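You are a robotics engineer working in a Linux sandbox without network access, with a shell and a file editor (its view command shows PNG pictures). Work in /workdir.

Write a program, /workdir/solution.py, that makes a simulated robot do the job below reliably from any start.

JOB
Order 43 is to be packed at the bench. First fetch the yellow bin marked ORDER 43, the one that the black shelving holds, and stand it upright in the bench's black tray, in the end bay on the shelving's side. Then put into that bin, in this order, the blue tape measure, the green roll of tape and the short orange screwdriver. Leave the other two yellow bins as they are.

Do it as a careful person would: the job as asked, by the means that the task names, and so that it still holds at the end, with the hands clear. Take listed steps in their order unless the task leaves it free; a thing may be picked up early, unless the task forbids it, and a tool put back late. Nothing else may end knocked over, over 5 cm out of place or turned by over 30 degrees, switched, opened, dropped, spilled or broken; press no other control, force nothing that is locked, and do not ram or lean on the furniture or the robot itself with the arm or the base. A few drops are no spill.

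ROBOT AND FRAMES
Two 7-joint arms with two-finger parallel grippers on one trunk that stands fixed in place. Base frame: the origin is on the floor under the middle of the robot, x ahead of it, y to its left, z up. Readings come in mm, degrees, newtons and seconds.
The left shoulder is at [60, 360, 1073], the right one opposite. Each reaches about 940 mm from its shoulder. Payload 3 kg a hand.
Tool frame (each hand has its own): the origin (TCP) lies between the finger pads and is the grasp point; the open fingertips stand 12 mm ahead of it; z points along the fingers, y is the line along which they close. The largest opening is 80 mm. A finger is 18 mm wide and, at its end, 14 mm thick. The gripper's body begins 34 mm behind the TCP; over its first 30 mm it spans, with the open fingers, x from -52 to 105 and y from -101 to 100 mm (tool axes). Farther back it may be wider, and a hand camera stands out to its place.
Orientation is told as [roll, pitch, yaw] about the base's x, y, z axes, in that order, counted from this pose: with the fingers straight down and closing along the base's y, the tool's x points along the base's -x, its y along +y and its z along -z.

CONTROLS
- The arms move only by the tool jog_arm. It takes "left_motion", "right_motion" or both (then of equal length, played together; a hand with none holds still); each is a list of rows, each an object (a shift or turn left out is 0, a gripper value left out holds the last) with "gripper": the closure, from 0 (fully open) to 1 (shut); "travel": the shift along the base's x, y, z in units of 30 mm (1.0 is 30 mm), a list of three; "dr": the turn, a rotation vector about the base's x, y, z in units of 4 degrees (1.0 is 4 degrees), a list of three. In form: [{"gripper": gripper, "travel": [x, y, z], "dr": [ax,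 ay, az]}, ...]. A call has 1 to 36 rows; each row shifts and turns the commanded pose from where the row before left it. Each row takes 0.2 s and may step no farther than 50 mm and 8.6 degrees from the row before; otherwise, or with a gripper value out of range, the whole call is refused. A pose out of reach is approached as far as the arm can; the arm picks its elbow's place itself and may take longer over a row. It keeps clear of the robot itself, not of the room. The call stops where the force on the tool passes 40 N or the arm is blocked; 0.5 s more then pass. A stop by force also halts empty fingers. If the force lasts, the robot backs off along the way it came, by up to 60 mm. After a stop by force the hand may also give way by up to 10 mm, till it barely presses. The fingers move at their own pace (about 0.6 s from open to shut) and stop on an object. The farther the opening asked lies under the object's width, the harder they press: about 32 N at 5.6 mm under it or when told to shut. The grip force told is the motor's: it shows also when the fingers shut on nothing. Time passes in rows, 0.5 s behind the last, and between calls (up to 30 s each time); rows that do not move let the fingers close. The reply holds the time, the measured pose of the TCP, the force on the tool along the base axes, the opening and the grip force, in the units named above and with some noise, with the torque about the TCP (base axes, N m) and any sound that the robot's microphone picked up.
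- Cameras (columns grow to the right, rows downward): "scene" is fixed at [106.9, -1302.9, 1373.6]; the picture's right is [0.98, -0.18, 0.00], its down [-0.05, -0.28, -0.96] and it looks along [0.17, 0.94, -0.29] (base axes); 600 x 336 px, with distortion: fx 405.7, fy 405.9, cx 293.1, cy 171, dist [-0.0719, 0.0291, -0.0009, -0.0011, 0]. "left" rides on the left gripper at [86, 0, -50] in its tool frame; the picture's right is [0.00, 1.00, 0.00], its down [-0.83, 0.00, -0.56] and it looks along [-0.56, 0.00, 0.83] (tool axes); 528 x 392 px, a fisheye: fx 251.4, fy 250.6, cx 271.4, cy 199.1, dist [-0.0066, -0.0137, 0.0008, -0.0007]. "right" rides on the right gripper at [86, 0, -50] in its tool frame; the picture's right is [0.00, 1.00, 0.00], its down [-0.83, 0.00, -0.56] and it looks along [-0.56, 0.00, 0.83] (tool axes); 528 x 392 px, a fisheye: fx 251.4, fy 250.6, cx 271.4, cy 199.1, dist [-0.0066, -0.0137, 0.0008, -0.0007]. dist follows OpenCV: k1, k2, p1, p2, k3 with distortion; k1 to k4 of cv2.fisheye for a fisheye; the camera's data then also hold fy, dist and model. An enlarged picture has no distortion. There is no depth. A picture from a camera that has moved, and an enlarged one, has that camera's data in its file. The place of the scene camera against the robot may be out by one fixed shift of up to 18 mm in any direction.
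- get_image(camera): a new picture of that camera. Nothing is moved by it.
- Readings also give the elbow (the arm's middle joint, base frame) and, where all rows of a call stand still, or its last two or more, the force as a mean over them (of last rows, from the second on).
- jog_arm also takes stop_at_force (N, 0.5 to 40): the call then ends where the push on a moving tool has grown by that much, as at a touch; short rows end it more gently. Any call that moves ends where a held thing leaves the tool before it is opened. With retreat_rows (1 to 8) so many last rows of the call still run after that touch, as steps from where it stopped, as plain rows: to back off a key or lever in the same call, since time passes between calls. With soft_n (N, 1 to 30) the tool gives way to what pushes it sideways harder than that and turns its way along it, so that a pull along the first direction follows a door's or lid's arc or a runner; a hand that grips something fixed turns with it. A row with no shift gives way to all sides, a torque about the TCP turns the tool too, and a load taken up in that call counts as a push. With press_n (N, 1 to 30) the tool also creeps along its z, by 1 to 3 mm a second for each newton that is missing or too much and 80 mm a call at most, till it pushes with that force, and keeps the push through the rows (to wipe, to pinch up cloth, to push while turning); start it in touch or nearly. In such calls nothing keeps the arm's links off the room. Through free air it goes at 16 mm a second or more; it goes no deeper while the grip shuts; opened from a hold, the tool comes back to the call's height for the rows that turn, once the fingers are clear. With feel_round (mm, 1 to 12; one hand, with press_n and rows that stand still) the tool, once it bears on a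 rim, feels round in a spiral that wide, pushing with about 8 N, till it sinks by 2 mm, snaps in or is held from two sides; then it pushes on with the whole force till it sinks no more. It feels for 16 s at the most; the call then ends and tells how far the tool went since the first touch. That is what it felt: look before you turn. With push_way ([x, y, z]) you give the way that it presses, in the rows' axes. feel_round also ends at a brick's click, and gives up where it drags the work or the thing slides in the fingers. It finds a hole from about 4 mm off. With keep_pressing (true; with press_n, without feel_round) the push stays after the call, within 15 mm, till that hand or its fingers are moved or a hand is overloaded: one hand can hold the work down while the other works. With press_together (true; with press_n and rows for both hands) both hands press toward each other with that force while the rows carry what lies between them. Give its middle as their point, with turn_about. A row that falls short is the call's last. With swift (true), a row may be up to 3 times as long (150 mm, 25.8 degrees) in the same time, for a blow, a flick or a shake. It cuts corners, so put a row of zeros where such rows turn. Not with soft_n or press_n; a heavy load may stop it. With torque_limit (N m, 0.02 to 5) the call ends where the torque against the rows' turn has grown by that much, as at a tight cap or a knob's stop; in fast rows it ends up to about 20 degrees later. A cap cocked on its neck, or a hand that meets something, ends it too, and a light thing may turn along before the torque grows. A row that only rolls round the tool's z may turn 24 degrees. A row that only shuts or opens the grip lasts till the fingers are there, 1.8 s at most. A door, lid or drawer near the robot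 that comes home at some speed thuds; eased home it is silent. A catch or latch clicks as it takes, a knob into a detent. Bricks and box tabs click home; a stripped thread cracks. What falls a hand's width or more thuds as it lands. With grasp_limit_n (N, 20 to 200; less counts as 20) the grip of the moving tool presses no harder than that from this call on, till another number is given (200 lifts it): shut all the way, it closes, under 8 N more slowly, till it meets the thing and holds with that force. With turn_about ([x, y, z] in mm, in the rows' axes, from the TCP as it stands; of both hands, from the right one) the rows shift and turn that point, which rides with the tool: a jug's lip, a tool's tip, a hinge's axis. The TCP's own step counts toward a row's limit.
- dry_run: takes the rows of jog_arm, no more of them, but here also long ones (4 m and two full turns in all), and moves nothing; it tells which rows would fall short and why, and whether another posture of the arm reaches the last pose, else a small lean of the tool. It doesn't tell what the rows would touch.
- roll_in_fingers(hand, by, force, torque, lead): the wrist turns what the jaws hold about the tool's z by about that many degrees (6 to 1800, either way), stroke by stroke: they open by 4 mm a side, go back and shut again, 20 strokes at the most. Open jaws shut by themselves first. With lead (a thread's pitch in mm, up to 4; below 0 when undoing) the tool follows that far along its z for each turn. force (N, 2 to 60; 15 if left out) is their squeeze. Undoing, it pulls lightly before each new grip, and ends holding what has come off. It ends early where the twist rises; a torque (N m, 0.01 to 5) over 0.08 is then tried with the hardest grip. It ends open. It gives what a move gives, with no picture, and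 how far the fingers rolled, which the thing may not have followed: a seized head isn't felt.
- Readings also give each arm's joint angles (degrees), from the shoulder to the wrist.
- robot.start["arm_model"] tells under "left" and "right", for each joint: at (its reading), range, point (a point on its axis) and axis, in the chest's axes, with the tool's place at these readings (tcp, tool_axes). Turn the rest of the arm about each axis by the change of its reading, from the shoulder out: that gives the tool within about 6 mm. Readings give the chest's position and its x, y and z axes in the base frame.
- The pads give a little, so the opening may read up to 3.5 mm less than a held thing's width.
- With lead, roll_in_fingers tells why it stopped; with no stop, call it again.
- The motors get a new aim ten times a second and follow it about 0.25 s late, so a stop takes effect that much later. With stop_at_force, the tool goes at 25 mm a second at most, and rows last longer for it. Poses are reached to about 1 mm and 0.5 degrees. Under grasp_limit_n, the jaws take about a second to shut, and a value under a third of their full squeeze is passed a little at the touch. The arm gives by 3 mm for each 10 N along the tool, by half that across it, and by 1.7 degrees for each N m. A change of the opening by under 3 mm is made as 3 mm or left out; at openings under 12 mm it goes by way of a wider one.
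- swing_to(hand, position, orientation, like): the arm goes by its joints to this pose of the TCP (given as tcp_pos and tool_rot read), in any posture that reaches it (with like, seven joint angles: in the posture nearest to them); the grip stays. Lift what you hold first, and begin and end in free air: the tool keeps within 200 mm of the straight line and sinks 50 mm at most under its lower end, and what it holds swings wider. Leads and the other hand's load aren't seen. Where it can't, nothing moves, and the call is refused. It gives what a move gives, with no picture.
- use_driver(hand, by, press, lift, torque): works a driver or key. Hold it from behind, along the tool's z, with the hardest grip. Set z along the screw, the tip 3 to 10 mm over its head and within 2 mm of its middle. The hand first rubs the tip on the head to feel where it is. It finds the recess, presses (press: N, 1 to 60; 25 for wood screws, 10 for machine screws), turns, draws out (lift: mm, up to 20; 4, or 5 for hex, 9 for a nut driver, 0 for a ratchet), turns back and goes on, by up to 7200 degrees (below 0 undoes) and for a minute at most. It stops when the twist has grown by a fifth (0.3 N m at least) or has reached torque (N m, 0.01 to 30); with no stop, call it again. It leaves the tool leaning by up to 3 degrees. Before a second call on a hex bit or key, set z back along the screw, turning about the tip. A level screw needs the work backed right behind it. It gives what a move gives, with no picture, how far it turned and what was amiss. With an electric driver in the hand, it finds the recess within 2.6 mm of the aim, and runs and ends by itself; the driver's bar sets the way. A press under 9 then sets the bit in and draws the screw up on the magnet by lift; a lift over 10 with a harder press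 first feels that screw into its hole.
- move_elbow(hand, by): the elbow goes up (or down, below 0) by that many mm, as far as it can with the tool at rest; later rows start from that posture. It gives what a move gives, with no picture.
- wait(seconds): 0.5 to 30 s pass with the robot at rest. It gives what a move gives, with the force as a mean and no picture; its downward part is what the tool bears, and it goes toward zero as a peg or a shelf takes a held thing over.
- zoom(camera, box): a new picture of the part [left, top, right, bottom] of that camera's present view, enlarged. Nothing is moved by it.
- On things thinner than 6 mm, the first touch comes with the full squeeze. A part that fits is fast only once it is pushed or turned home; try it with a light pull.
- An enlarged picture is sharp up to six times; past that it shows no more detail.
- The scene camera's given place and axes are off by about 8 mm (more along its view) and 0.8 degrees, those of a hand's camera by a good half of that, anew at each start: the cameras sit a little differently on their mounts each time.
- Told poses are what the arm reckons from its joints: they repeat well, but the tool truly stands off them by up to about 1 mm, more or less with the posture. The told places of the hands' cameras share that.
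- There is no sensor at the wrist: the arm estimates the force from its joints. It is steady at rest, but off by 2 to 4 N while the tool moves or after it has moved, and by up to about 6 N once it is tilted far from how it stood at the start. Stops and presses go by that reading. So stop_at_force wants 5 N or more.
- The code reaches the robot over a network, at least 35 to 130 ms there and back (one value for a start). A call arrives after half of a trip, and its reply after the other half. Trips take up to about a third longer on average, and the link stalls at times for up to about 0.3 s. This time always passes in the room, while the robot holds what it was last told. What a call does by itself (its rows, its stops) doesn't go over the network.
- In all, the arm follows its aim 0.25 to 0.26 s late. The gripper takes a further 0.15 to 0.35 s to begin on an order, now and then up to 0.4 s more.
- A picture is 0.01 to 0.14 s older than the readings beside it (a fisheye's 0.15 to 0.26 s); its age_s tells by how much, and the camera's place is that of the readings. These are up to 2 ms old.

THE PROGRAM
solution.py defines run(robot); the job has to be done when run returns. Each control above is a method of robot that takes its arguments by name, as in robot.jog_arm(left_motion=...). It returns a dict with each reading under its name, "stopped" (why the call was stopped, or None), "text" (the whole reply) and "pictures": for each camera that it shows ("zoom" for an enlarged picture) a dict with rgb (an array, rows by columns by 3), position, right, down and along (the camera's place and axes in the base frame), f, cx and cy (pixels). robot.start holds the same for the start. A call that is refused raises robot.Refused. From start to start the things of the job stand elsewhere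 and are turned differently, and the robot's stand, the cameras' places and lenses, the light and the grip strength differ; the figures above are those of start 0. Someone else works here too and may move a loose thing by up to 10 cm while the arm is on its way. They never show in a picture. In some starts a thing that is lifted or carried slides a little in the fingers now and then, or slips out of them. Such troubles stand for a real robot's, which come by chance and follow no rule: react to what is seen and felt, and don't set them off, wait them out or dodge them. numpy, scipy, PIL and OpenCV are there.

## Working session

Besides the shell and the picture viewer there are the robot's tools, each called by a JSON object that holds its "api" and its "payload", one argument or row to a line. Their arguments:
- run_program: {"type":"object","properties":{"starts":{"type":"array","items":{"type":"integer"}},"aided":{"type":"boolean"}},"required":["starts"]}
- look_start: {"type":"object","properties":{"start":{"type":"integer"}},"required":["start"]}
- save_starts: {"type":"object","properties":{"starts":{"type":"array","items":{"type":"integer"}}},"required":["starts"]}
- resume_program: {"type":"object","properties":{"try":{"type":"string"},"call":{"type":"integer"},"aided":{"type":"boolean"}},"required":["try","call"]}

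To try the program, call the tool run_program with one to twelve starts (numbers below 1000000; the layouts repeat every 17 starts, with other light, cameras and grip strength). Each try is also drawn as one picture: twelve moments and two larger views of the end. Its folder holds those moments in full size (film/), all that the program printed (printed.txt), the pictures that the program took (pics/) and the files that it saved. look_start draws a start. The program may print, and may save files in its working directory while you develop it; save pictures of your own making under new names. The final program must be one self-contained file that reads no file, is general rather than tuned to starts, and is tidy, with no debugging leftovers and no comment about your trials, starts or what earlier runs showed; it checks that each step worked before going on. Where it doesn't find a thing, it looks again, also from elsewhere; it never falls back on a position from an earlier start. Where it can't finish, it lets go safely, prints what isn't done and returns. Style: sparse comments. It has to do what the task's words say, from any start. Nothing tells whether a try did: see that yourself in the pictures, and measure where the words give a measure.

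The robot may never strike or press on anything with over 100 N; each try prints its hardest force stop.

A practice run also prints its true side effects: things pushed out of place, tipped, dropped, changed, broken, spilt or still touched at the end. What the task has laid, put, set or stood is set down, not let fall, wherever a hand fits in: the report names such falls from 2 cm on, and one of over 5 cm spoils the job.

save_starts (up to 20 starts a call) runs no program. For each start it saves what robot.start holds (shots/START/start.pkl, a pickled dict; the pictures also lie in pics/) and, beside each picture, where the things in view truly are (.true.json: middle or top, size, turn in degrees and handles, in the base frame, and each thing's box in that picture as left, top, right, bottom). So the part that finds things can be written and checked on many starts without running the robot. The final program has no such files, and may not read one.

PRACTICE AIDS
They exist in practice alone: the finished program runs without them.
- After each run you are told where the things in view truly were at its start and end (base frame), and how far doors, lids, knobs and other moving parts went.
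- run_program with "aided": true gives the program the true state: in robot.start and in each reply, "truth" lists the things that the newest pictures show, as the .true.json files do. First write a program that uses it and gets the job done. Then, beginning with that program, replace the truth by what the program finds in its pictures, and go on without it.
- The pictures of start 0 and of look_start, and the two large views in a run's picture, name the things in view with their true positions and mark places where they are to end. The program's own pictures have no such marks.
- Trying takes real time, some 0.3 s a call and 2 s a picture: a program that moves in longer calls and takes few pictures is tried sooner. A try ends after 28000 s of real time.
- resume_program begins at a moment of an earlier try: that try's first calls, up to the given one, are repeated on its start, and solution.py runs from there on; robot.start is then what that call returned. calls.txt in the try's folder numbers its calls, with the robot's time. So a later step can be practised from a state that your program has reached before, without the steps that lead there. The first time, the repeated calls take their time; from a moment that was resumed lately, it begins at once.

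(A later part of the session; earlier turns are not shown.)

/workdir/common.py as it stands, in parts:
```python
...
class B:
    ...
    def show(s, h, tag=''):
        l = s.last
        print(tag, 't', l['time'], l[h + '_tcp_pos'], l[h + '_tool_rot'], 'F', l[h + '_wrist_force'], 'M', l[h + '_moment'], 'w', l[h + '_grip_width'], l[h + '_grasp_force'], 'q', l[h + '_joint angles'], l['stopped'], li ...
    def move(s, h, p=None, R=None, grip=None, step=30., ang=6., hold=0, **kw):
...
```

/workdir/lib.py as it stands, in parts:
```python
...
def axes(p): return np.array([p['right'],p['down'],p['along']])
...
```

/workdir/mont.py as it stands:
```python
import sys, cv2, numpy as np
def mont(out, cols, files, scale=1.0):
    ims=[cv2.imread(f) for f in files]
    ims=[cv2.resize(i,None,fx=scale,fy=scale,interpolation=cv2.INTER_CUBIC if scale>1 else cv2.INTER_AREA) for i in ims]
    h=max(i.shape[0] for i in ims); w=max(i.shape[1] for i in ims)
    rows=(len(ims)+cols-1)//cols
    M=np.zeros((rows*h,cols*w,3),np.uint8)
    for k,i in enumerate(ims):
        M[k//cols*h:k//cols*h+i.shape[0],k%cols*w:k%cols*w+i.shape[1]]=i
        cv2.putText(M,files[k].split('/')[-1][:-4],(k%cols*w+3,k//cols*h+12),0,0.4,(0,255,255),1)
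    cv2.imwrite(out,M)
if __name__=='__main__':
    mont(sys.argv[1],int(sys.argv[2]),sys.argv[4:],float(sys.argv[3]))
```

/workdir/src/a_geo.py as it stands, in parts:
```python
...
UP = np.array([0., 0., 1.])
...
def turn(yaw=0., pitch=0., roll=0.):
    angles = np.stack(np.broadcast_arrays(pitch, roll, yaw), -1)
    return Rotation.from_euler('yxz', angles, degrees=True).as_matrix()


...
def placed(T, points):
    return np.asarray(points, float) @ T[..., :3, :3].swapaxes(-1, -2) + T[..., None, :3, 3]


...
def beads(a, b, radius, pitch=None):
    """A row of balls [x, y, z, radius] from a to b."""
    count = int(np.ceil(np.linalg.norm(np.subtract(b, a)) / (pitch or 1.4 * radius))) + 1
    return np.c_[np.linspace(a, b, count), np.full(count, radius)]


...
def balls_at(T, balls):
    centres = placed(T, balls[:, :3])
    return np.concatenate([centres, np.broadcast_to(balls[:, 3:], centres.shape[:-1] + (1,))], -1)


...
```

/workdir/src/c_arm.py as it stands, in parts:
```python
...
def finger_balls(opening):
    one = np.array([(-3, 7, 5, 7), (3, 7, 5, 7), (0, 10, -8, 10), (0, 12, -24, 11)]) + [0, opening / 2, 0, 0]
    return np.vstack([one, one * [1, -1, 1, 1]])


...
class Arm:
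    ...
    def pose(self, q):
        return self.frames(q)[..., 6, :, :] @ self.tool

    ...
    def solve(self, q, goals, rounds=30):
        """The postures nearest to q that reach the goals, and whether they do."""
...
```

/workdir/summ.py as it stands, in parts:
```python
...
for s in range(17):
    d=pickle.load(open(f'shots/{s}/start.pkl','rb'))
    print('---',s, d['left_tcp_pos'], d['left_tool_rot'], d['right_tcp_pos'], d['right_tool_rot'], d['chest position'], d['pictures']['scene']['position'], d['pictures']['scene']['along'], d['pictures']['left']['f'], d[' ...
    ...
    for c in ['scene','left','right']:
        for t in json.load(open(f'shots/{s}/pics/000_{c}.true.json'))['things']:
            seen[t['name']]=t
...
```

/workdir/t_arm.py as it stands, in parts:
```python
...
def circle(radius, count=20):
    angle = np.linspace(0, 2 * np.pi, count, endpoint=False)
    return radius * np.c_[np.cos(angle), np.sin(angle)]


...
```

```bash
cd /workdir; python3 - <<'E'
import pickle,numpy as np
for r in ('004_start4','006_start6'):
    L=pickle.load(open(f'runs/{r}/views.pkl','rb'))
    print(r,len(L))
    for i,e in enumerate(L[:40]):
        (p,R),pic,tr=e[0],e[1],e[2]
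        if r[:3]=='004' or i<4: print(i,np.round(p),pic.get('model'),round(pic['f']),e[3:] ,[(t['name'][:6],t.get('centre',t.get('top')),t['yaw']) for t in (tr or []) if 'bin' in t['name']])
print({k:(v if k!='rgb' else v.shape) for k,v in L[0][1].items()})
print({k:(v if k!='rgb' else v.shape) for k,v in L[4][1].items()})
E
P=runs/004_start4/pics; ls $P | grep png | tr '\n' ' '
```

```text
004_start4 18
0 [ 121. -639. 1251.] fisheye 251 () [('parts ', [120.0, -833.0, 1061.0], -179.0)]
1 [ 121. -639. 1251.] None 390 () []
2 [ 121. -639. 1251.] None 1134 () []
3 [ 121. -700. 1200.] fisheye 251 () [('parts ', [120.0, -833.0, 1061.0], -179.0), ('yellow', [120.0, -819.0, 1002.0], -179.0)]
4 [ 121. -700. 1200.] None 163 () []
5 [ 121. -700. 1200.] None 871 () []
6 [ 121. -700. 1200.] None 886 () []
7 [ 329. -679. 1149.] fisheye 251 () [('parts ', [120.0, -833.0, 1061.0], -179.0)]
8 [ 329. -679. 1149.] None 369 () []
9 [ 329. -679. 1149.] None 1028 () []
10 [ 400. -640. 1200.] fisheye 251 () [('parts ', [120.0, -833.0, 1061.0], -179.0)]
11 [ 400. -640. 1200.] None 570 () []
12 [ 500. -320. 1100.] fisheye 251 () [('parts ', [120.0, -833.0, 1061.0], -179.0), ('parts ', [419.0, -134.0, 877.0], -89.0), ('parts ', [420.0, 33.0, 877.0], -90.0)]
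13 [ 500. -320. 1100.] None 235 () []
14 [ 601. -380. 1100.] fisheye 251 () [('parts ', [120.0, -833.0, 1061.0], -179.0), ('parts ', [419.0, -134.0, 877.0], -89.0)]
15 [ 601. -380. 1100.] None 348 () []
16 [ 700. -300. 1150.] fisheye 251 () [('parts ', [120.0, -833.0, 1061.0], -179.0), ('parts ', [419.0, -134.0, 877.0], -89.0)]
17 [ 700. -300. 1150.] None 389 () []
006_start6 33
0 [ 470. -149. 1199.] fisheye 251 ('full',) [('parts ', [120.0, -833.0, 1061.0], -179.0), ('parts ', [419.0, -134.0, 877.0], -89.0), ('parts ', [420.0, 33.0, 877.0], -90.0)]
1 [ 470. -100. 1151.] fisheye 251 ('full',) [('parts ', [120.0, -833.0, 1061.0], -179.0), ('parts ', [419.0, -134.0, 877.0], -89.0), ('parts ', [420.0, 33.0, 877.0], -90.0)]
2 [ 429.  -51. 1201.] fisheye 251 ('full',) [('parts ', [120.0, -833.0, 1061.0], -179.0), ('parts ', [419.0, -134.0, 877.0], -89.0), ('parts ', [420.0, 33.0, 877.0], -90.0)]
3 [ 633. -145. 1010.] fisheye 251 ('full',) [('parts ', [120.0, -833.0, 1061.0], -179.0), ('parts ', [419.0, -134.0, 877.0], -89.0), ('parts ', [420.0, 33.0, 877.0], -90.0)]
{'position': array([ 383.3, -148.6, 1249.5]), 'right': array([0.0011, 1.    , 0.0018]), 'down': array([ 0.8263, -0.0018,  0.5633]), 'along': array([ 0.5633,  0.0009, -0.8263]), 'f': 251.4, 'cx': 271.4, 'cy': 199.1, 'fy': 250.6, 'dist': array([-0.0066, -0.0137,  0.0008, -0.0007]), 'model': 'fisheye', 'age_s': 0.2, 'rgb': (392, 528, 3)}
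{'position': array([ 604. ,  -63.2, 1060.6]), 'right': array([ 0.9406,  0.3395, -0.0046]), 'down': array([ 0.284 , -0.7793,  0.5585]), 'along': array([ 0.1861, -0.5266, -0.8295]), 'f': 930.5, 'cx': 261.3, 'cy': 270.5, 'age_s': 0.213, 'rgb': (528, 528, 3)}
000_left.png 000_right.png 000_scene.png 003_right.png 004_zoom.png 005_zoom.png 008_right.png 009_zoom.png 010_zoom.png 011_zoom.png 015_right.png 016_zoom.png 017_zoom.png 021_right.png 022_zoom.png 026_right.png 027_zoom.png 029_right.png 030_zoom.png 033_right.png 034_zoom.png 
```

```bash
cd /workdir/src; cat > d_see.py <<'E'
# ---------------------------------------------------------------- seeing

# hue from, hue to, least saturation
COLOURS = {'yellow': (41, 70, .55), 'blue': (205, 245, .4), 'green': (90, 160, .35), 'orange': (8, 36, .45)}


def camera_frame(picture):
    return pose(picture['position'], np.column_stack([picture[axis] for axis in ('right', 'down', 'along')]))


def mount_pose(error):
    return pose(error[:3], Rotation.from_rotvec(error[3:6], degrees=True).as_matrix())


def to_pixels(picture, points):
    """Projects points that are given in the camera's axes."""
    x, y, z = np.moveaxis(points, -1, 0)
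    if picture.get('model') == 'fisheye':
        aside = np.hypot(x, y) + 1e-9
        angle = np.arctan2(aside, z)
        scale = angle * np.polyval([*picture['dist'][::-1], 1], angle ** 2) / aside
    else:
        scale = 1 / np.maximum(z, 1e-6)
    return picture['cx'] + picture['f'] * x * scale, picture['cy'] + picture.get('fy', picture['f']) * y * scale


def colour_mask(rgb, colour):
    first, last, least = COLOURS[colour]
    hue, saturation, value = cv2.split(cv2.cvtColor(cv2.GaussianBlur(rgb, (0, 0), .7).astype(np.float32), cv2.COLOR_RGB2HSV))
    chroma = saturation * value
    inside = ((hue > first) & (hue < last) & (saturation > least) & (chroma > 14)).astype(np.uint8)
    square = np.ones((5, 5), np.uint8)
    half_covered = chroma > .5 * cv2.dilate(chroma * inside, square)
    return cv2.erode(inside, square) | (inside & half_covered)


class View:
    """One colour of a picture, as a small pinhole camera aimed at a ball of space would see it."""

    def __init__(self, shot, colour, centre, radius, size):
        self.shot, self.size = shot, size
        self.camera = camera_frame(shot.picture)
        towards = placed(np.linalg.inv(self.camera @ mount_pose(shot.mount)), [centre])[0]
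        self.range = np.linalg.norm(towards)
        self.aim = pose(axes=Rotation.align_vectors([towards], [UP])[0].as_matrix())
        self.f = size / 2 * self.range / radius
        across = (np.arange(size) - (size - 1) / 2) / self.f
        rays = np.dstack([*np.meshgrid(across, across), np.ones((size, size))]) @ self.aim[:3, :3].T
        self.rays = rays / np.linalg.norm(rays, axis=2, keepdims=True)
        u, v = np.float32(to_pixels(shot.picture, self.rays))
        mask = shot.mask(colour)
        shrink = shot.picture['f'] / self.f
        self.mask = cv2.remap(cv2.GaussianBlur(mask, (0, 0), .4 * shrink) if shrink > 1.5 else mask, u, v, cv2.INTER_LINEAR)
        self.open = (u > 1) & (v > 1) & (u < mask.shape[1] - 2) & (v < mask.shape[0] - 2) & (self.rays[..., 2] > .5)
        for *place, size in balls_at(np.linalg.inv(self.camera @ mount_pose(shot.mount)) @ shot.tool, shot.in_front):
            self.open &= self.rays @ place < np.sqrt(max(np.dot(place, place) - (size + 3) ** 2, 0))

    def eye(self, mount=None):
        return self.camera @ mount_pose(self.shot.mount if mount is None else mount) @ self.aim

    def draw(self, things, mount=None):
        """Paints (pose, convex pieces) from far to near; a piece is its corners and whether it has the colour."""
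        to_eye = np.linalg.inv(self.eye(mount))
        pieces = [(placed(to_eye @ T, corners), coloured) for T, parts in things for corners, coloured in parts]
        canvas = np.zeros((2 * self.size, 2 * self.size), np.uint8)
        for points, coloured in sorted(pieces, key=lambda piece: -np.linalg.norm(piece[0].mean(0))):
            pixels = 2 * self.f * points[:, :2] / np.maximum(points[:, 2:], 10) + self.size - .5
            cv2.fillConvexPoly(canvas, cv2.convexHull(np.int32(np.round(pixels * 16))), 255 * coloured, shift=4)
        return cv2.resize(canvas, self.mask.shape, interpolation=cv2.INTER_AREA).astype(np.float32) / 255

    def misfit(self, things, blur, mount=None):
        wrong = cv2.GaussianBlur((self.draw(things, mount) - self.mask) * self.open, (0, 0), blur)
        stride = max(1, int(blur))
        return wrong[::stride, ::stride].ravel()

    def overlap(self, things, mount=None):
        """The areas that drawing and picture share and that they cover together, nearby."""
        drawn = self.draw(things, mount) * self.open
        near = cv2.dilate(drawn, np.ones((self.size // 12,) * 2, np.uint8)) * self.open
        return np.array([np.minimum(drawn, self.mask).sum(), np.maximum(drawn, self.mask * near).sum()])


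class Shot:
    """A picture of a hand's camera."""

    def __init__(self, picture, tool, opening, mount):
        self.picture, self.tool, self.mount = picture, tool, mount
        self.in_front = np.vstack([finger_balls(opening), beads((0, -84, -54), (0, 84, -54), 22)])
        self.masks = {}

    def mask(self, colour):
        if colour not in self.masks:
            self.masks[colour] = colour_mask(self.picture['rgb'], colour).astype(np.float32)
        return self.masks[colour]


def descend(misfit, x, steps, blurs, stiffness=0., rounds=3):
    """Robust Gauss-Newton on blurred differences, from coarse to fine; stiffness holds x near where it began."""
    x, steps = np.array(x, float), np.array(steps, float)
    first = x.copy()
    for blur in blurs:
        for _ in range(rounds):
            wrong = misfit(x, blur)
            J = np.array([misfit(x + nudge, blur) - misfit(x - nudge, blur) for nudge in np.diag(steps * blur / 2)]) / blur
            weighted = J / np.sqrt(1 + (wrong / .15) ** 2)
            normal = weighted @ J.T
            hold = np.diag(np.broadcast_to(stiffness, x.shape) * steps ** 2)
            step = np.linalg.solve(normal + hold + 1e-3 * np.diag(np.diag(normal)) + 1e-6 * np.eye(len(x)),
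                                   weighted @ wrong + hold @ ((x - first) / steps))
            x -= steps * np.clip(step, -3 * blur, 3 * blur)
            if np.abs(step).max() < .1 * blur:
                break
    return x


E
cd /workdir; cat > fitbin.py <<'E'
import pickle,sys,time,json
exec(open('src/a_geo.py').read()+open('src/c_arm.py').read()+open('src/d_see.py').read())
np.set_printoptions(precision=2,suppress=True,linewidth=200)
def prism(profile,a,b): return np.array([(x,y,z) for x,z in profile for y in (a,b)],float)
def block(a,b): return np.array(list(itertools.product(*zip(a,b))),float)
names='wb wt back fb fm hm ft hf fk hk lip lipf lipb lh run rf fl'.split()
P0=np.array([61,63,-120,96,131,25,134,70,122,127,71,122,-134,115,66,96,-118.])
def binp(p):
    wb,wt,back,fb,fm,hm,ft,hf,fk,hk,lip,lipf,lipb,lh,run,rf,fl=p
    prof=[(fl,0),(fb,0),(fm,hm),(ft,hf),(fk,hk),(back,hk)]
    w=lambda h:wb+(wt-wb)*h/127
    out=[]
    for s in (1,-1):
        out.append(np.array([(x,s*(w(z)-t),z) for x,z in prof for t in (0,3)]))
        out.append(block((lipb,s*60,lh),(lipf,s*lip,hk)))
    out.append(np.array([(x,s*w(z),z) for x,z in prof[:4]+[(fl,hf)] for s in (1,-1)]))
    out.append(np.array([(x,s*w(z),z) for x,z in [(fl,0),(back,hk),(back+3,hk)] for s in (1,-1)]))
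    out.append(block((lipb,-lip,lh),(back,lip,hk)))
    out.append(block((fl,-run,0),(rf,run,6)))
    return [(o,1) for o in out]
def fill(shot):
    m=shot.mask('yellow').astype(np.uint8); c,_=cv2.findContours(m,cv2.RETR_EXTERNAL,cv2.CHAIN_APPROX_NONE)
    n,l,st,_=cv2.connectedComponentsWithStats(1-m,connectivity=4)
    return shot
views=[]
for k,(r,idx) in enumerate((('004_start4',[0,1,3,7,8,10,11,12,14]),('006_start6',[0,1,2,3,6,9,12,24,27]))):
    L=pickle.load(open(f'runs/{r}/views.pkl','rb'))
    for i in idx:
        (p,R),pic=L[i][:2]; sh=Shot(pic,pose(p,R),80,np.zeros(6))
        shelf=p[1]<-600
        views.append((k,shelf,View(sh,'yellow',(120,-833,1061) if shelf else (420,-50,877),210 if shelf else 300,320)))
def things(x,shelf):
    pc=binp(x[21:]); b=x[12:21].reshape(3,3)
    T=[pose((120+b[0,0],-833+b[0,1],998),turn(-89+b[0,2]))] if shelf else [pose((419+b[1,0],-134+b[1,1],814),turn(1+b[1,2])),pose((420+b[2,0],33+b[2,1],814),turn(b[2,2]))]
    return [(t,pc) for t in T]
def mis(x,blur): return np.concatenate([v.misfit(things(x,sh),blur,x[6*k:6*k+6]) for k,sh,v in views])
if __name__=='__main__':
    x=np.r_[np.zeros(21),P0]; st=np.r_[[1,1,1,.2,.2,.2]*2,[1,1,.3]*3,np.ones(len(P0))]
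    t=time.time()
    x=descend(mis,x,st,(4,2,1),np.r_[[.01]*12,[20,20,20]*3,[.05]*len(P0)])
    print(time.time()-t); print(x[:12],x[12:21]); print(dict(zip(names,x[21:].round(1).tolist())))
    pickle.dump(x,open('binfit.pkl','wb'))
    ims=[]
    for k,sh,v in views:
        d=v.draw(things(x,sh),x[6*k:6*k+6]); ims.append(np.uint8(np.dstack([~v.open*.5,v.mask,d])*255))
    cv2.imwrite('pics/a.png',np.vstack([np.hstack(ims[i:i+6]) for i in (0,6,12)]))
E
python3 fitbin.py
```

```text
23.659693717956543
[-0.42  0.01  2.15 -0.28  0.68  0.01 -1.97  2.21  7.75  0.17  0.13 -0.16] [-0.21 -0.36 -0.24 -0.06  0.56 -0.15 -0.31  0.66  0.57]
{'wb': 62.4, 'wt': 67.3, 'back': -110.4, 'fb': 92.7, 'fm': 124.5, 'hm': 26.1, 'ft': 134.0, 'hf': 69.9, 'fk': 116.7, 'hk': 126.0, 'lip': 70.3, 'lipf': 116.3, 'lipb': -133.2, 'lh': 115.9, 'run': 66.6, 'rf': 92.7, 'fl': -117.8}
```

View /workdir/pics/a.png

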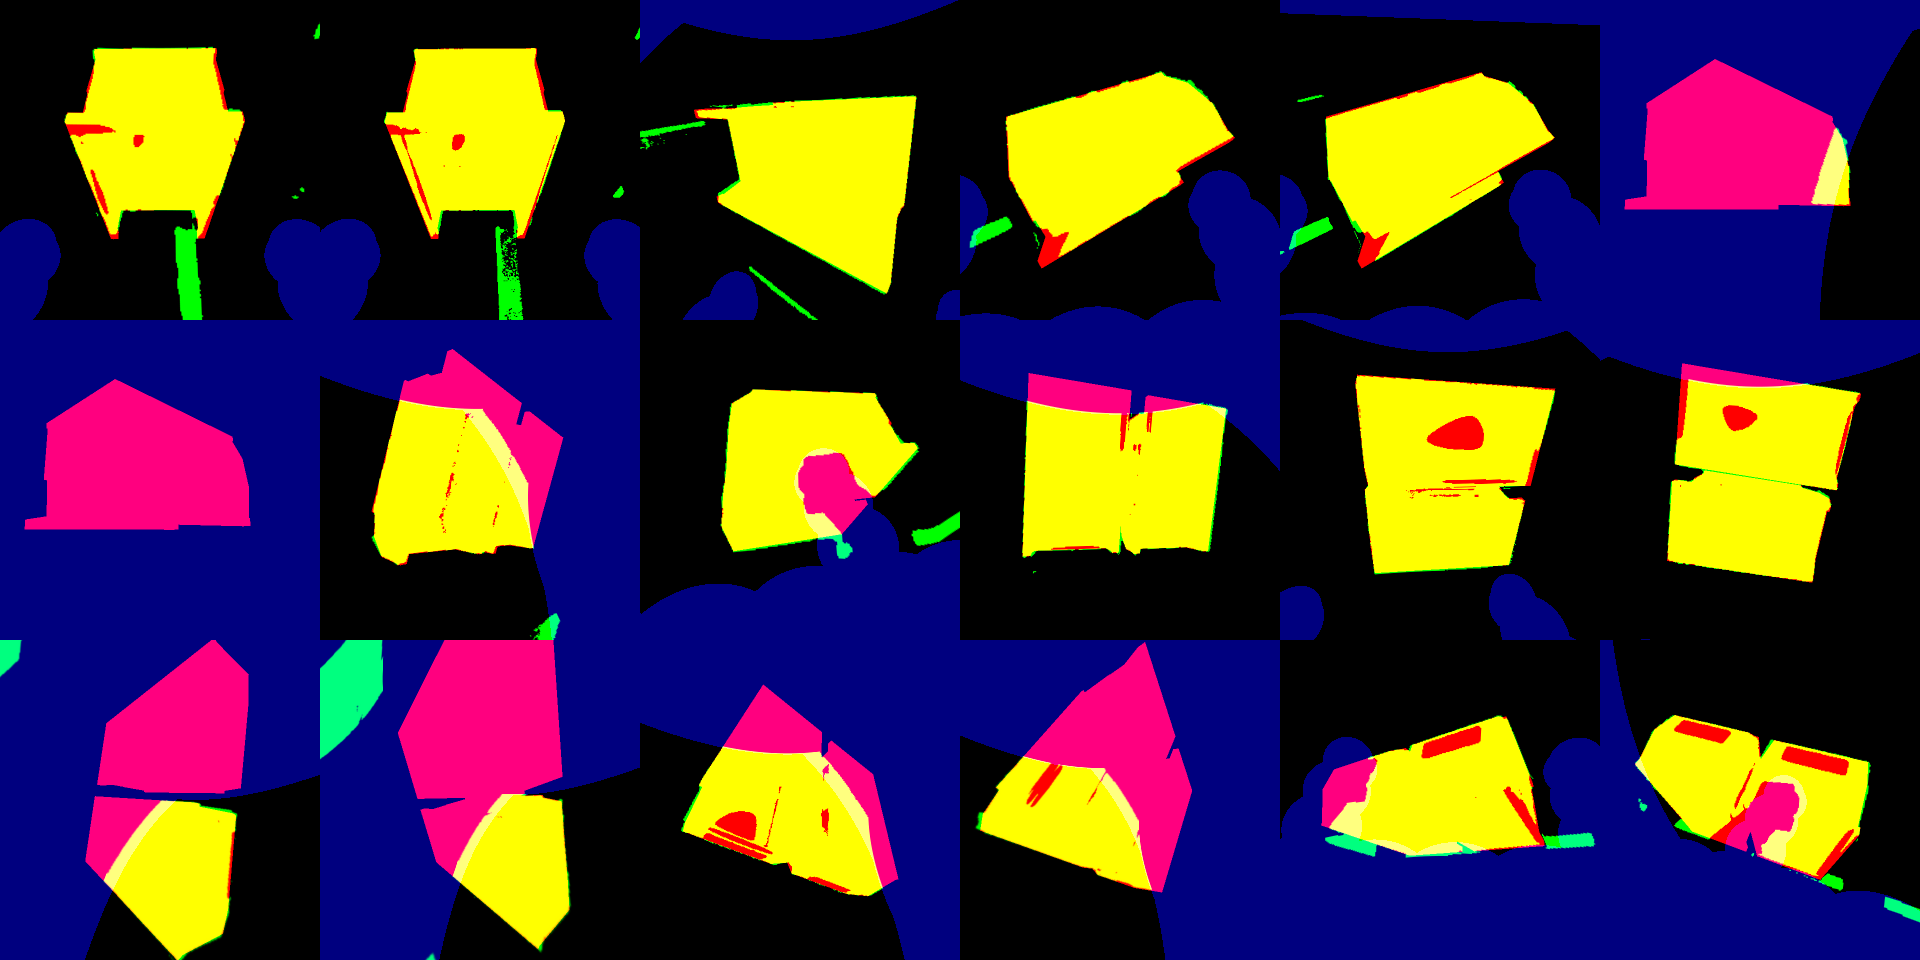

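```bash
cd /workdir; cat > colstat.py <<'E'
from fitbin import *
x=pickle.load(open('binfit.pkl','rb')); pc=binp(x[21:])
H={k:np.zeros((3,72,50)) for k in 'io'}
def add(pic,Ts):
    rgb=pic['rgb']; hsv=cv2.cvtColor(cv2.GaussianBlur(rgb,(0,0),.7).astype(np.float32),cv2.COLOR_RGB2HSV)
    m=np.zeros(rgb.shape[:2],np.uint8); C=np.linalg.inv(camera_frame(pic))
    for T in Ts:
        for c,_ in pc:
            P=placed(C@T,c)
            if P[:,2].min()<20: continue
            h=cv2.convexHull(np.float32(P[:,:2]/P[:,2:]))[:,0]
            e=np.vstack([np.linspace(h[i-1],h[i],10) for i in range(len(h))])
            cv2.fillPoly(m,[np.int32(np.c_[to_pixels(pic,np.c_[e,np.ones(len(e))])])],1)
    for k,mm in (('i',cv2.erode(m,np.ones((11,11)))>0),('o',(cv2.dilate(m,np.ones((13,13)))==0)&(cv2.dilate(m,np.ones((61,61)))>0))):
        a=hsv[mm]; a=a[(a[:,0]>20)&(a[:,0]<92)]
        np.add.at(H[k],(np.digitize(a[:,2],[110,200]),(a[:,0]-20).astype(int),np.minimum(49,(a[:,1]*50).astype(int))),1)
for s in range(17):
    d=pickle.load(open(f'shots/{s}/start.pkl','rb'))
    bay=[t for c in ('scene','left','right') for t in json.load(open(f'shots/{s}/pics/000_{c}.true.json'))['things'] if 'bay' in t['name']][0]['top']
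    Ts=[pose(np.add(bay,o),turn(y)) for o,y in (((-14,172,0),1),((-13,339,0),0),((-313,-527,184),-89))]
    for c in ('left','right'): add(d['pictures'][c],Ts)
for k,sh,v in views: add(v.shot.picture,[t for t,_ in things(x,True)+things(x,False)])
im=np.hstack([np.dstack([0*H['i'][b],np.log1p(H['i'][b])/9,np.log1p(H['o'][b])/9]).clip(0,1) for b in range(3)])
im=cv2.resize(np.uint8(im*255),None,fx=9,fy=9,interpolation=cv2.INTER_NEAREST)
for h in range(20,92,10): cv2.putText(im,str(h),(0,(h-20)*9+5),0,.5,(255,255,255)); cv2.line(im,(0,(h-20)*9),(1350,(h-20)*9),(90,90,90))
for s in range(0,150,10): cv2.line(im,(s*9,0),(s*9,700),(90,90,90))
cv2.imwrite('pics/a.png',im)
E
python3 colstat.py; python3 mont.py pics/b.png 6 0.55 shots/{0..16}/pics/000_left.png
```

```text
(no output)
```

View /workdir/pics/a.png

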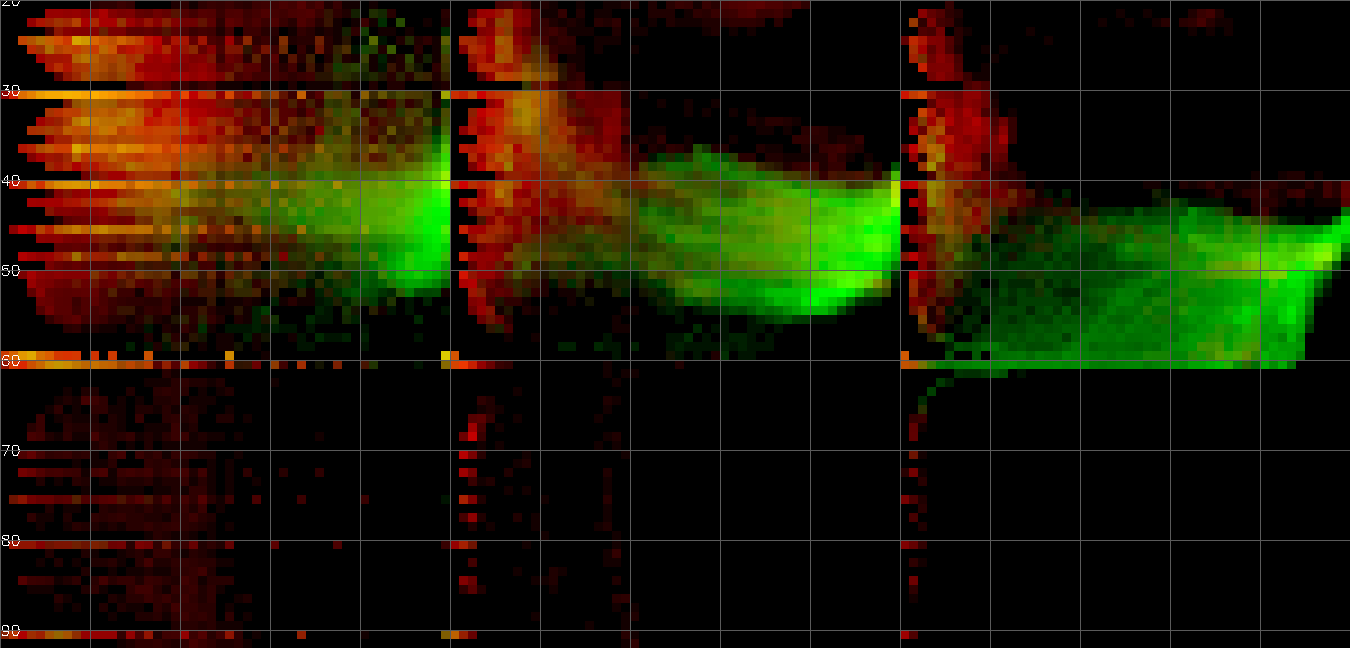

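View /workdir/pics/b.png

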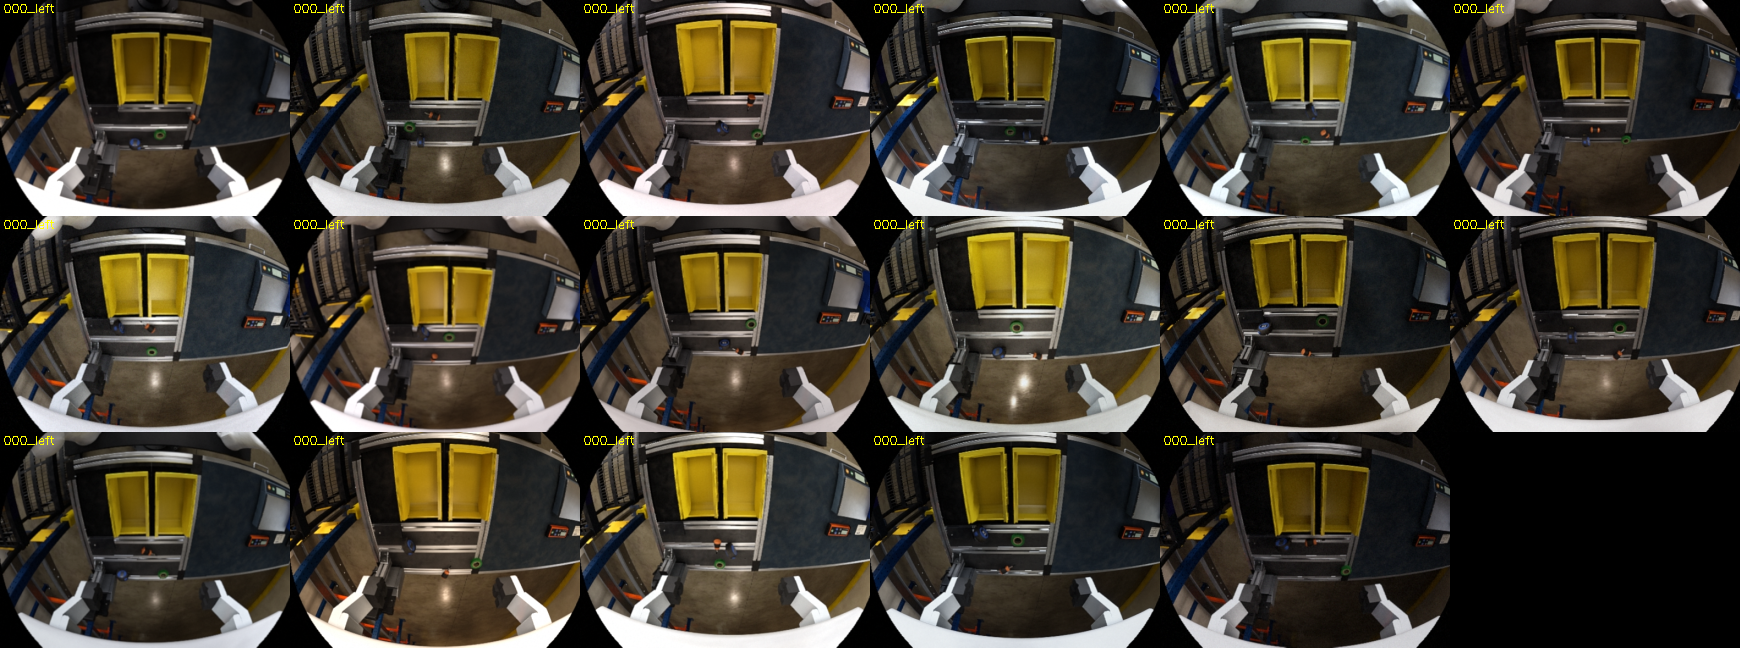

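```bash
cd /workdir; python3 - <<'E'
s=open('src/d_see.py').read()
a=s.index("# hue from"); b=s.index("def camera_frame")
s=s[:a]+'''# hue from, hue to, least saturation in the shade and in a highlight
COLOURS = {'yellow': (37, 66, .62, .2), 'blue': (205, 245, .4, .25), 'green': (85, 165, .35, .25), 'orange': (6, 36, .55, .35)}


'''+s[b:]
a=s.index("def colour_mask"); b=s.index("class View")
s=s[:a]+'''def colour_mask(rgb, colour):
    first, last, shade, highlight = COLOURS[colour]
    smooth = cv2.GaussianBlur(rgb.astype(np.float32), (0, 0), .7)
    hue, saturation, value = cv2.split(cv2.cvtColor(smooth, cv2.COLOR_RGB2HSV))
    least = np.interp(value, [100, 190, 245], [shade, .6 * shade + .4 * highlight, highlight])
    inside = np.uint8((hue > first) & (hue < last) & (saturation > least) & (saturation * value > 14))
    square = np.ones((5, 5), np.uint8)
    half_covered = value > .5 * cv2.dilate(value * inside, square)
    return cv2.erode(inside, square) | (inside & half_covered)


'''+s[b:]
open('src/d_see.py','w').write(s)
E
python3 fitbin.py
```

```text
23.78573751449585
[ 1.1   0.07  2.42 -0.22  0.48  0.04 -2.03  1.69  9.21  0.22  0.09 -0.03] [-0.28 -0.64 -0.38 -0.35  0.91 -0.25 -0.39  0.85  0.47]
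{'wb': 62.5, 'wt': 66.6, 'back': -115.1, 'fb': 93.8, 'fm': 125.1, 'hm': 24.8, 'ft': 134.6, 'hf': 68.8, 'fk': 117.5, 'hk': 125.8, 'lip': 70.5, 'lipf': 117.4, 'lipb': -134.5, 'lh': 116.5, 'run': 66.8, 'rf': 92.2, 'fl': -118.3}
```

```bash
cd /workdir; cat > fititems.py <<'E'
from fitbin import *
xb=pickle.load(open('binfit.pkl','rb')); mount=xb[6:12]
L=pickle.load(open('runs/006_start6/views.pkl','rb'))
def disc(r,cx,cz,a,b,n=20): return prism(circle(r,n)+[cx,cz],a,b)
tn='R cx cz w dr dx dz dw bx bz bl bw bt lx lz ly cw c0 c1 cy fx hz'.split()
T0=np.array([34,-1,-.5,13.5,27,-1,-.5,15.5,24,24,9,7,4,19,10,0,10,-20,22,17,34,-33.])
def tape(p):
    R,cx,cz,w,dr,dx,dz,dw,bx,bz,bl,bw,bt,lx,lz,ly,cw,c0,c1,cy,fx,hz=p
    body=prism(np.vstack([circle(R)*[1,(cz-hz)/R]+[cx,cz],[(fx,hz),(cx-R+2,hz)]]),-w,w)
    ang=np.degrees(np.arctan2(bx,bz))
    button=placed(pose((bx,0,bz),turn(0,ang)),np.array([(x*bl,y*bw,z) for x,y in circle(1,8)*1.08 for z in (-bt/2,bt/2)]))
    return [(body,0),(disc(dr,dx,dz,w,dw),1),(disc(dr,dx,dz,-w,-dw),1),(button,1),
            (block((dx-lx,SIDE*dw,dz+ly-lz),(dx+lx,SIDE*(dw+.3),dz+ly+lz)),0),(block((dx-cw,-SIDE*dw,c0),(dx+cw,-SIDE*cy,c1)),0)]
sn='x0 r0 x1 r1 x2 r2 x3 r3 x4 r4 x5 r5 x6 r6 flat'.split()
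S0=np.array([-47.5,7,-45,13,-40,17,-25,17.5,-5,12,-1,13,6,12,.92])
def driver(p):
    st=p[:14].reshape(7,2); ring=lambda i:np.c_[np.full(16,st[i,0]),circle(st[i,1],16)*[1,p[14]]]
    rod=np.vstack([np.c_[np.full(6,x),circle(3,6)] for x in (st[6,0],47.5)])
    return [(np.vstack([ring(i) for i in (0,1,2)]),1),(np.vstack([ring(i) for i in (2,3,4)]),0),(np.vstack([ring(i) for i in (4,5,6)]),1),(rod,0)]
out=[]
for tag,col,P,yaw,mk,p0,nm in (('tm','blue',(650,-190,859.3),-160,tape,T0,tn),('sd','orange',(647,-47,842.4),-127,driver,S0,sn)):
    V=[View(Shot(pic,pose(p,R),80,mount),col,P,62,160) for (p,R),pic,_,t in L if t==tag]
    if tag=='sd': V=[v for i,v in enumerate(V) if i!=6]
    best=None
    for SIDE in (1,-1) if tag=='tm' else (1,):
        th=lambda x:[(pose(np.add(P,x[:3]),turn(yaw+x[3],x[4])),mk(x[11:]))]
        mis=lambda x,b:np.concatenate([v.misfit(th(x),b,mount+x[5:11]) for v in V])
        st=np.r_[1,1,1,1,1,1,1,1,.2,.2,.2,np.ones(len(p0))]
        if tag=='sd': st[-1]=.03
        x=descend(mis,np.r_[np.zeros(11),p0],st,(4,2,1),np.r_[10,10,10,10,.1 if tag=='sd' else 30,[.3]*3,[5]*3,[.05]*len(p0)]/np.where(st<.1,st**2,1))
        e=np.abs(mis(x,1)).sum(); print(tag,SIDE,e,x[:11]); print(dict(zip(nm,x[11:].round(1).tolist())),x[-1])
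        if best is None or e<best[0]: best=(e,[np.uint8(np.dstack([~v.open*.5,v.mask,v.draw(th(x),mount+x[5:11])])*255) for v in V])
    out+=best[1]
out+=[out[0]*0]*(20-len(out))
cv2.imwrite('pics/a.png',cv2.resize(np.vstack([np.hstack(out[i:i+10]) for i in (0,10)]),None,fx=1.1,fy=1.1))
E
sleep 30; python3 fititems.py
```

```text
tm 1 5414.6543 [-0.59  1.37  0.25  0.11 -0.03 -0.1  -1.69  1.81 -0.23  0.04 -0.15]
{'R': 34.0, 'cx': -1.0, 'cz': -0.5, 'w': 18.0, 'dr': 26.4, 'dx': -1.6, 'dz': 1.7, 'dw': 17.8, 'bx': 21.5, 'bz': 26.5, 'bl': 9.2, 'bw': 7.5, 'bt': 1.9, 'lx': 11.5, 'lz': 20.0, 'ly': 0.2, 'cw': 13.6, 'c0': -13.7, 'c1': 17.7, 'cy': 16.8, 'fx': 34.0, 'hz': -33.0} -33.0
tm -1 3764.4265 [-0.4   1.44 -0.08 -0.08  0.06  0.22 -1.56  0.15 -0.25 -0.07 -0.29]
{'R': 34.0, 'cx': -1.0, 'cz': -0.5, 'w': 18.5, 'dr': 26.5, 'dx': -1.2, 'dz': 2.2, 'dw': 18.2, 'bx': 21.8, 'bz': 27.4, 'bl': 9.2, 'bw': 7.6, 'bt': 1.8, 'lx': 19.4, 'lz': 10.2, 'ly': 0.4, 'cw': 10.4, 'c0': -18.1, 'c1': 25.6, 'cy': 19.5, 'fx': 34.0, 'hz': -33.0} -33.0
sd 1 2326.1118 [-0.02 -0.15 -0.88 -0.06  3.71  1.46  0.87 -0.66  0.03 -0.4  -0.02]
{'x0': -46.3, 'r0': 8.1, 'x1': -42.0, 'r1': 15.3, 'x2': -38.7, 'r2': 18.4, 'x3': -25.0, 'r3': 17.5, 'x4': -6.5, 'r4': 12.4, 'x5': -1.3, 'r5': 13.5, 'x6': 4.0, 'r6': 13.1, 'flat': 0.9} 0.8799069852696803
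```

View /workdir/pics/a.png

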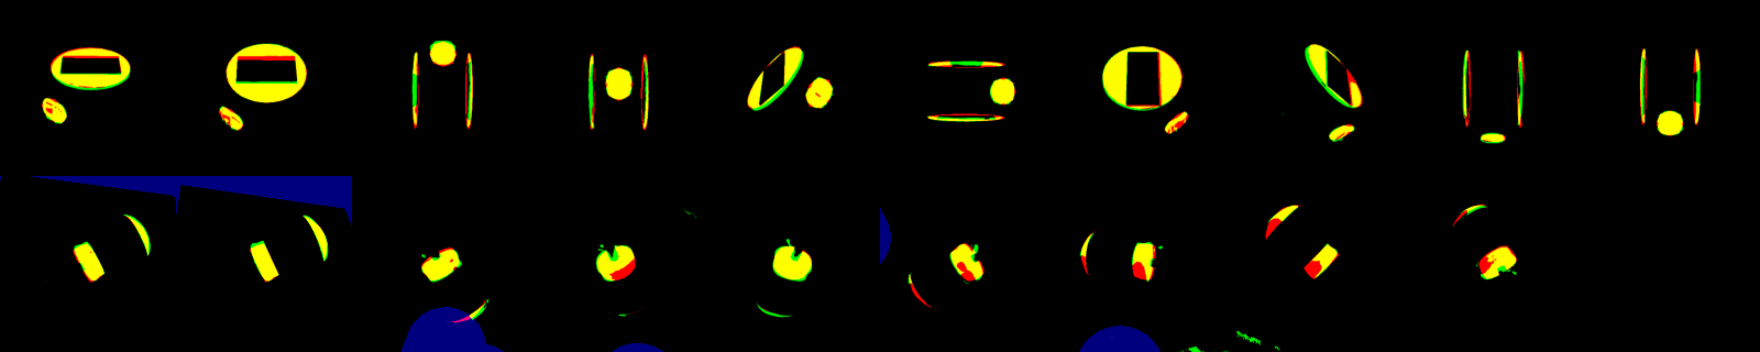

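```bash
cd /workdir; python3 - <<'E'
import cv2,numpy as np
exec(open('src/a_geo.py').read()+open('src/c_arm.py').read()+open('src/d_see.py').read())
out=[]
for n,col in (('028','orange'),('037','orange'),('046','orange'),('051','orange'),('055','orange'),('018','blue'),('045','blue'),('014','blue')):
    im=cv2.imread(f'runs/006_start6/pics/{n}_zoom.png'); m=colour_mask(im[:,:,::-1],col)
    hsv=cv2.cvtColor(im.astype(np.float32),cv2.COLOR_BGR2HSV)
    lo,hi=COLOURS[col][:2]
    k=(hsv[...,1]>.25)&(hsv[...,2]>90)&(cv2.dilate(m,np.ones((41,41)))>0)&(cv2.dilate(m,np.ones((5,5)))==0)
    print(n,'in',np.percentile(hsv[m>0],[2,50,98],axis=0).T.round(2).tolist(),'miss',k.sum(),np.percentile(hsv[k],[10,50,90],axis=0).T.round(2).tolist() if k.any() else '')
    c,_=cv2.findContours(m,cv2.RETR_LIST,cv2.CHAIN_APPROX_NONE); cv2.drawContours(im,c,-1,(0,255,0),1); out.append(cv2.resize(im,(400,400),interpolation=cv2.INTER_AREA))
cv2.imwrite('pics/a.png',np.vstack([np.hstack(out[:4]),np.hstack(out[4:])]))
E
```

```text
028 in [[18.67, 21.34, 35.22], [0.47, 0.71, 0.8], [26.0, 212.0, 255.0]] miss 2232 [[21.18, 40.23, 46.06], [0.27, 0.4, 0.48], [129.0, 254.0, 255.0]]
037 in [[18.74, 22.11, 35.62], [0.45, 0.65, 0.78], [111.0, 235.0, 255.0]] miss 1580 [[22.76, 38.18, 41.59], [0.3, 0.47, 0.56], [147.0, 254.0, 255.0]]
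046 in [[16.84, 22.29, 36.67], [0.45, 0.68, 0.84], [21.0, 193.0, 255.0]] miss 5452 [[38.89, 45.17, 60.0], [0.34, 0.74, 1.0], [175.0, 254.0, 255.0]]
051 in [[16.96, 25.42, 36.0], [0.47, 0.67, 0.8], [23.0, 236.0, 255.0]] miss 4539 [[39.34, 47.88, 60.0], [0.35, 0.58, 0.9], [187.0, 255.0, 255.0]]
055 in [[18.0, 22.5, 35.91], [0.45, 0.65, 0.8], [106.0, 239.0, 255.0]] miss 1591 [[28.33, 38.91, 41.9], [0.3, 0.48, 0.56], [115.0, 255.0, 255.0]]
018 in [[211.82, 221.49, 224.84], [0.29, 0.51, 0.58], [164.0, 200.0, 255.0]] miss 1202 [[31.11, 33.1, 34.62], [0.25, 0.26, 0.28], [93.0, 99.0, 110.0]]
045 in [[221.71, 224.0, 228.0], [0.34, 0.54, 0.63], [94.0, 146.0, 237.0]] miss 325 [[31.2, 228.75, 230.4], [0.26, 0.3, 0.34], [91.0, 146.0, 152.0]]
014 in [[212.24, 220.86, 224.71], [0.27, 0.46, 0.55], [185.0, 237.0, 255.0]] miss 678 [[30.97, 32.14, 34.29], [0.25, 0.26, 0.27], [94.0, 110.0, 119.0]]
```

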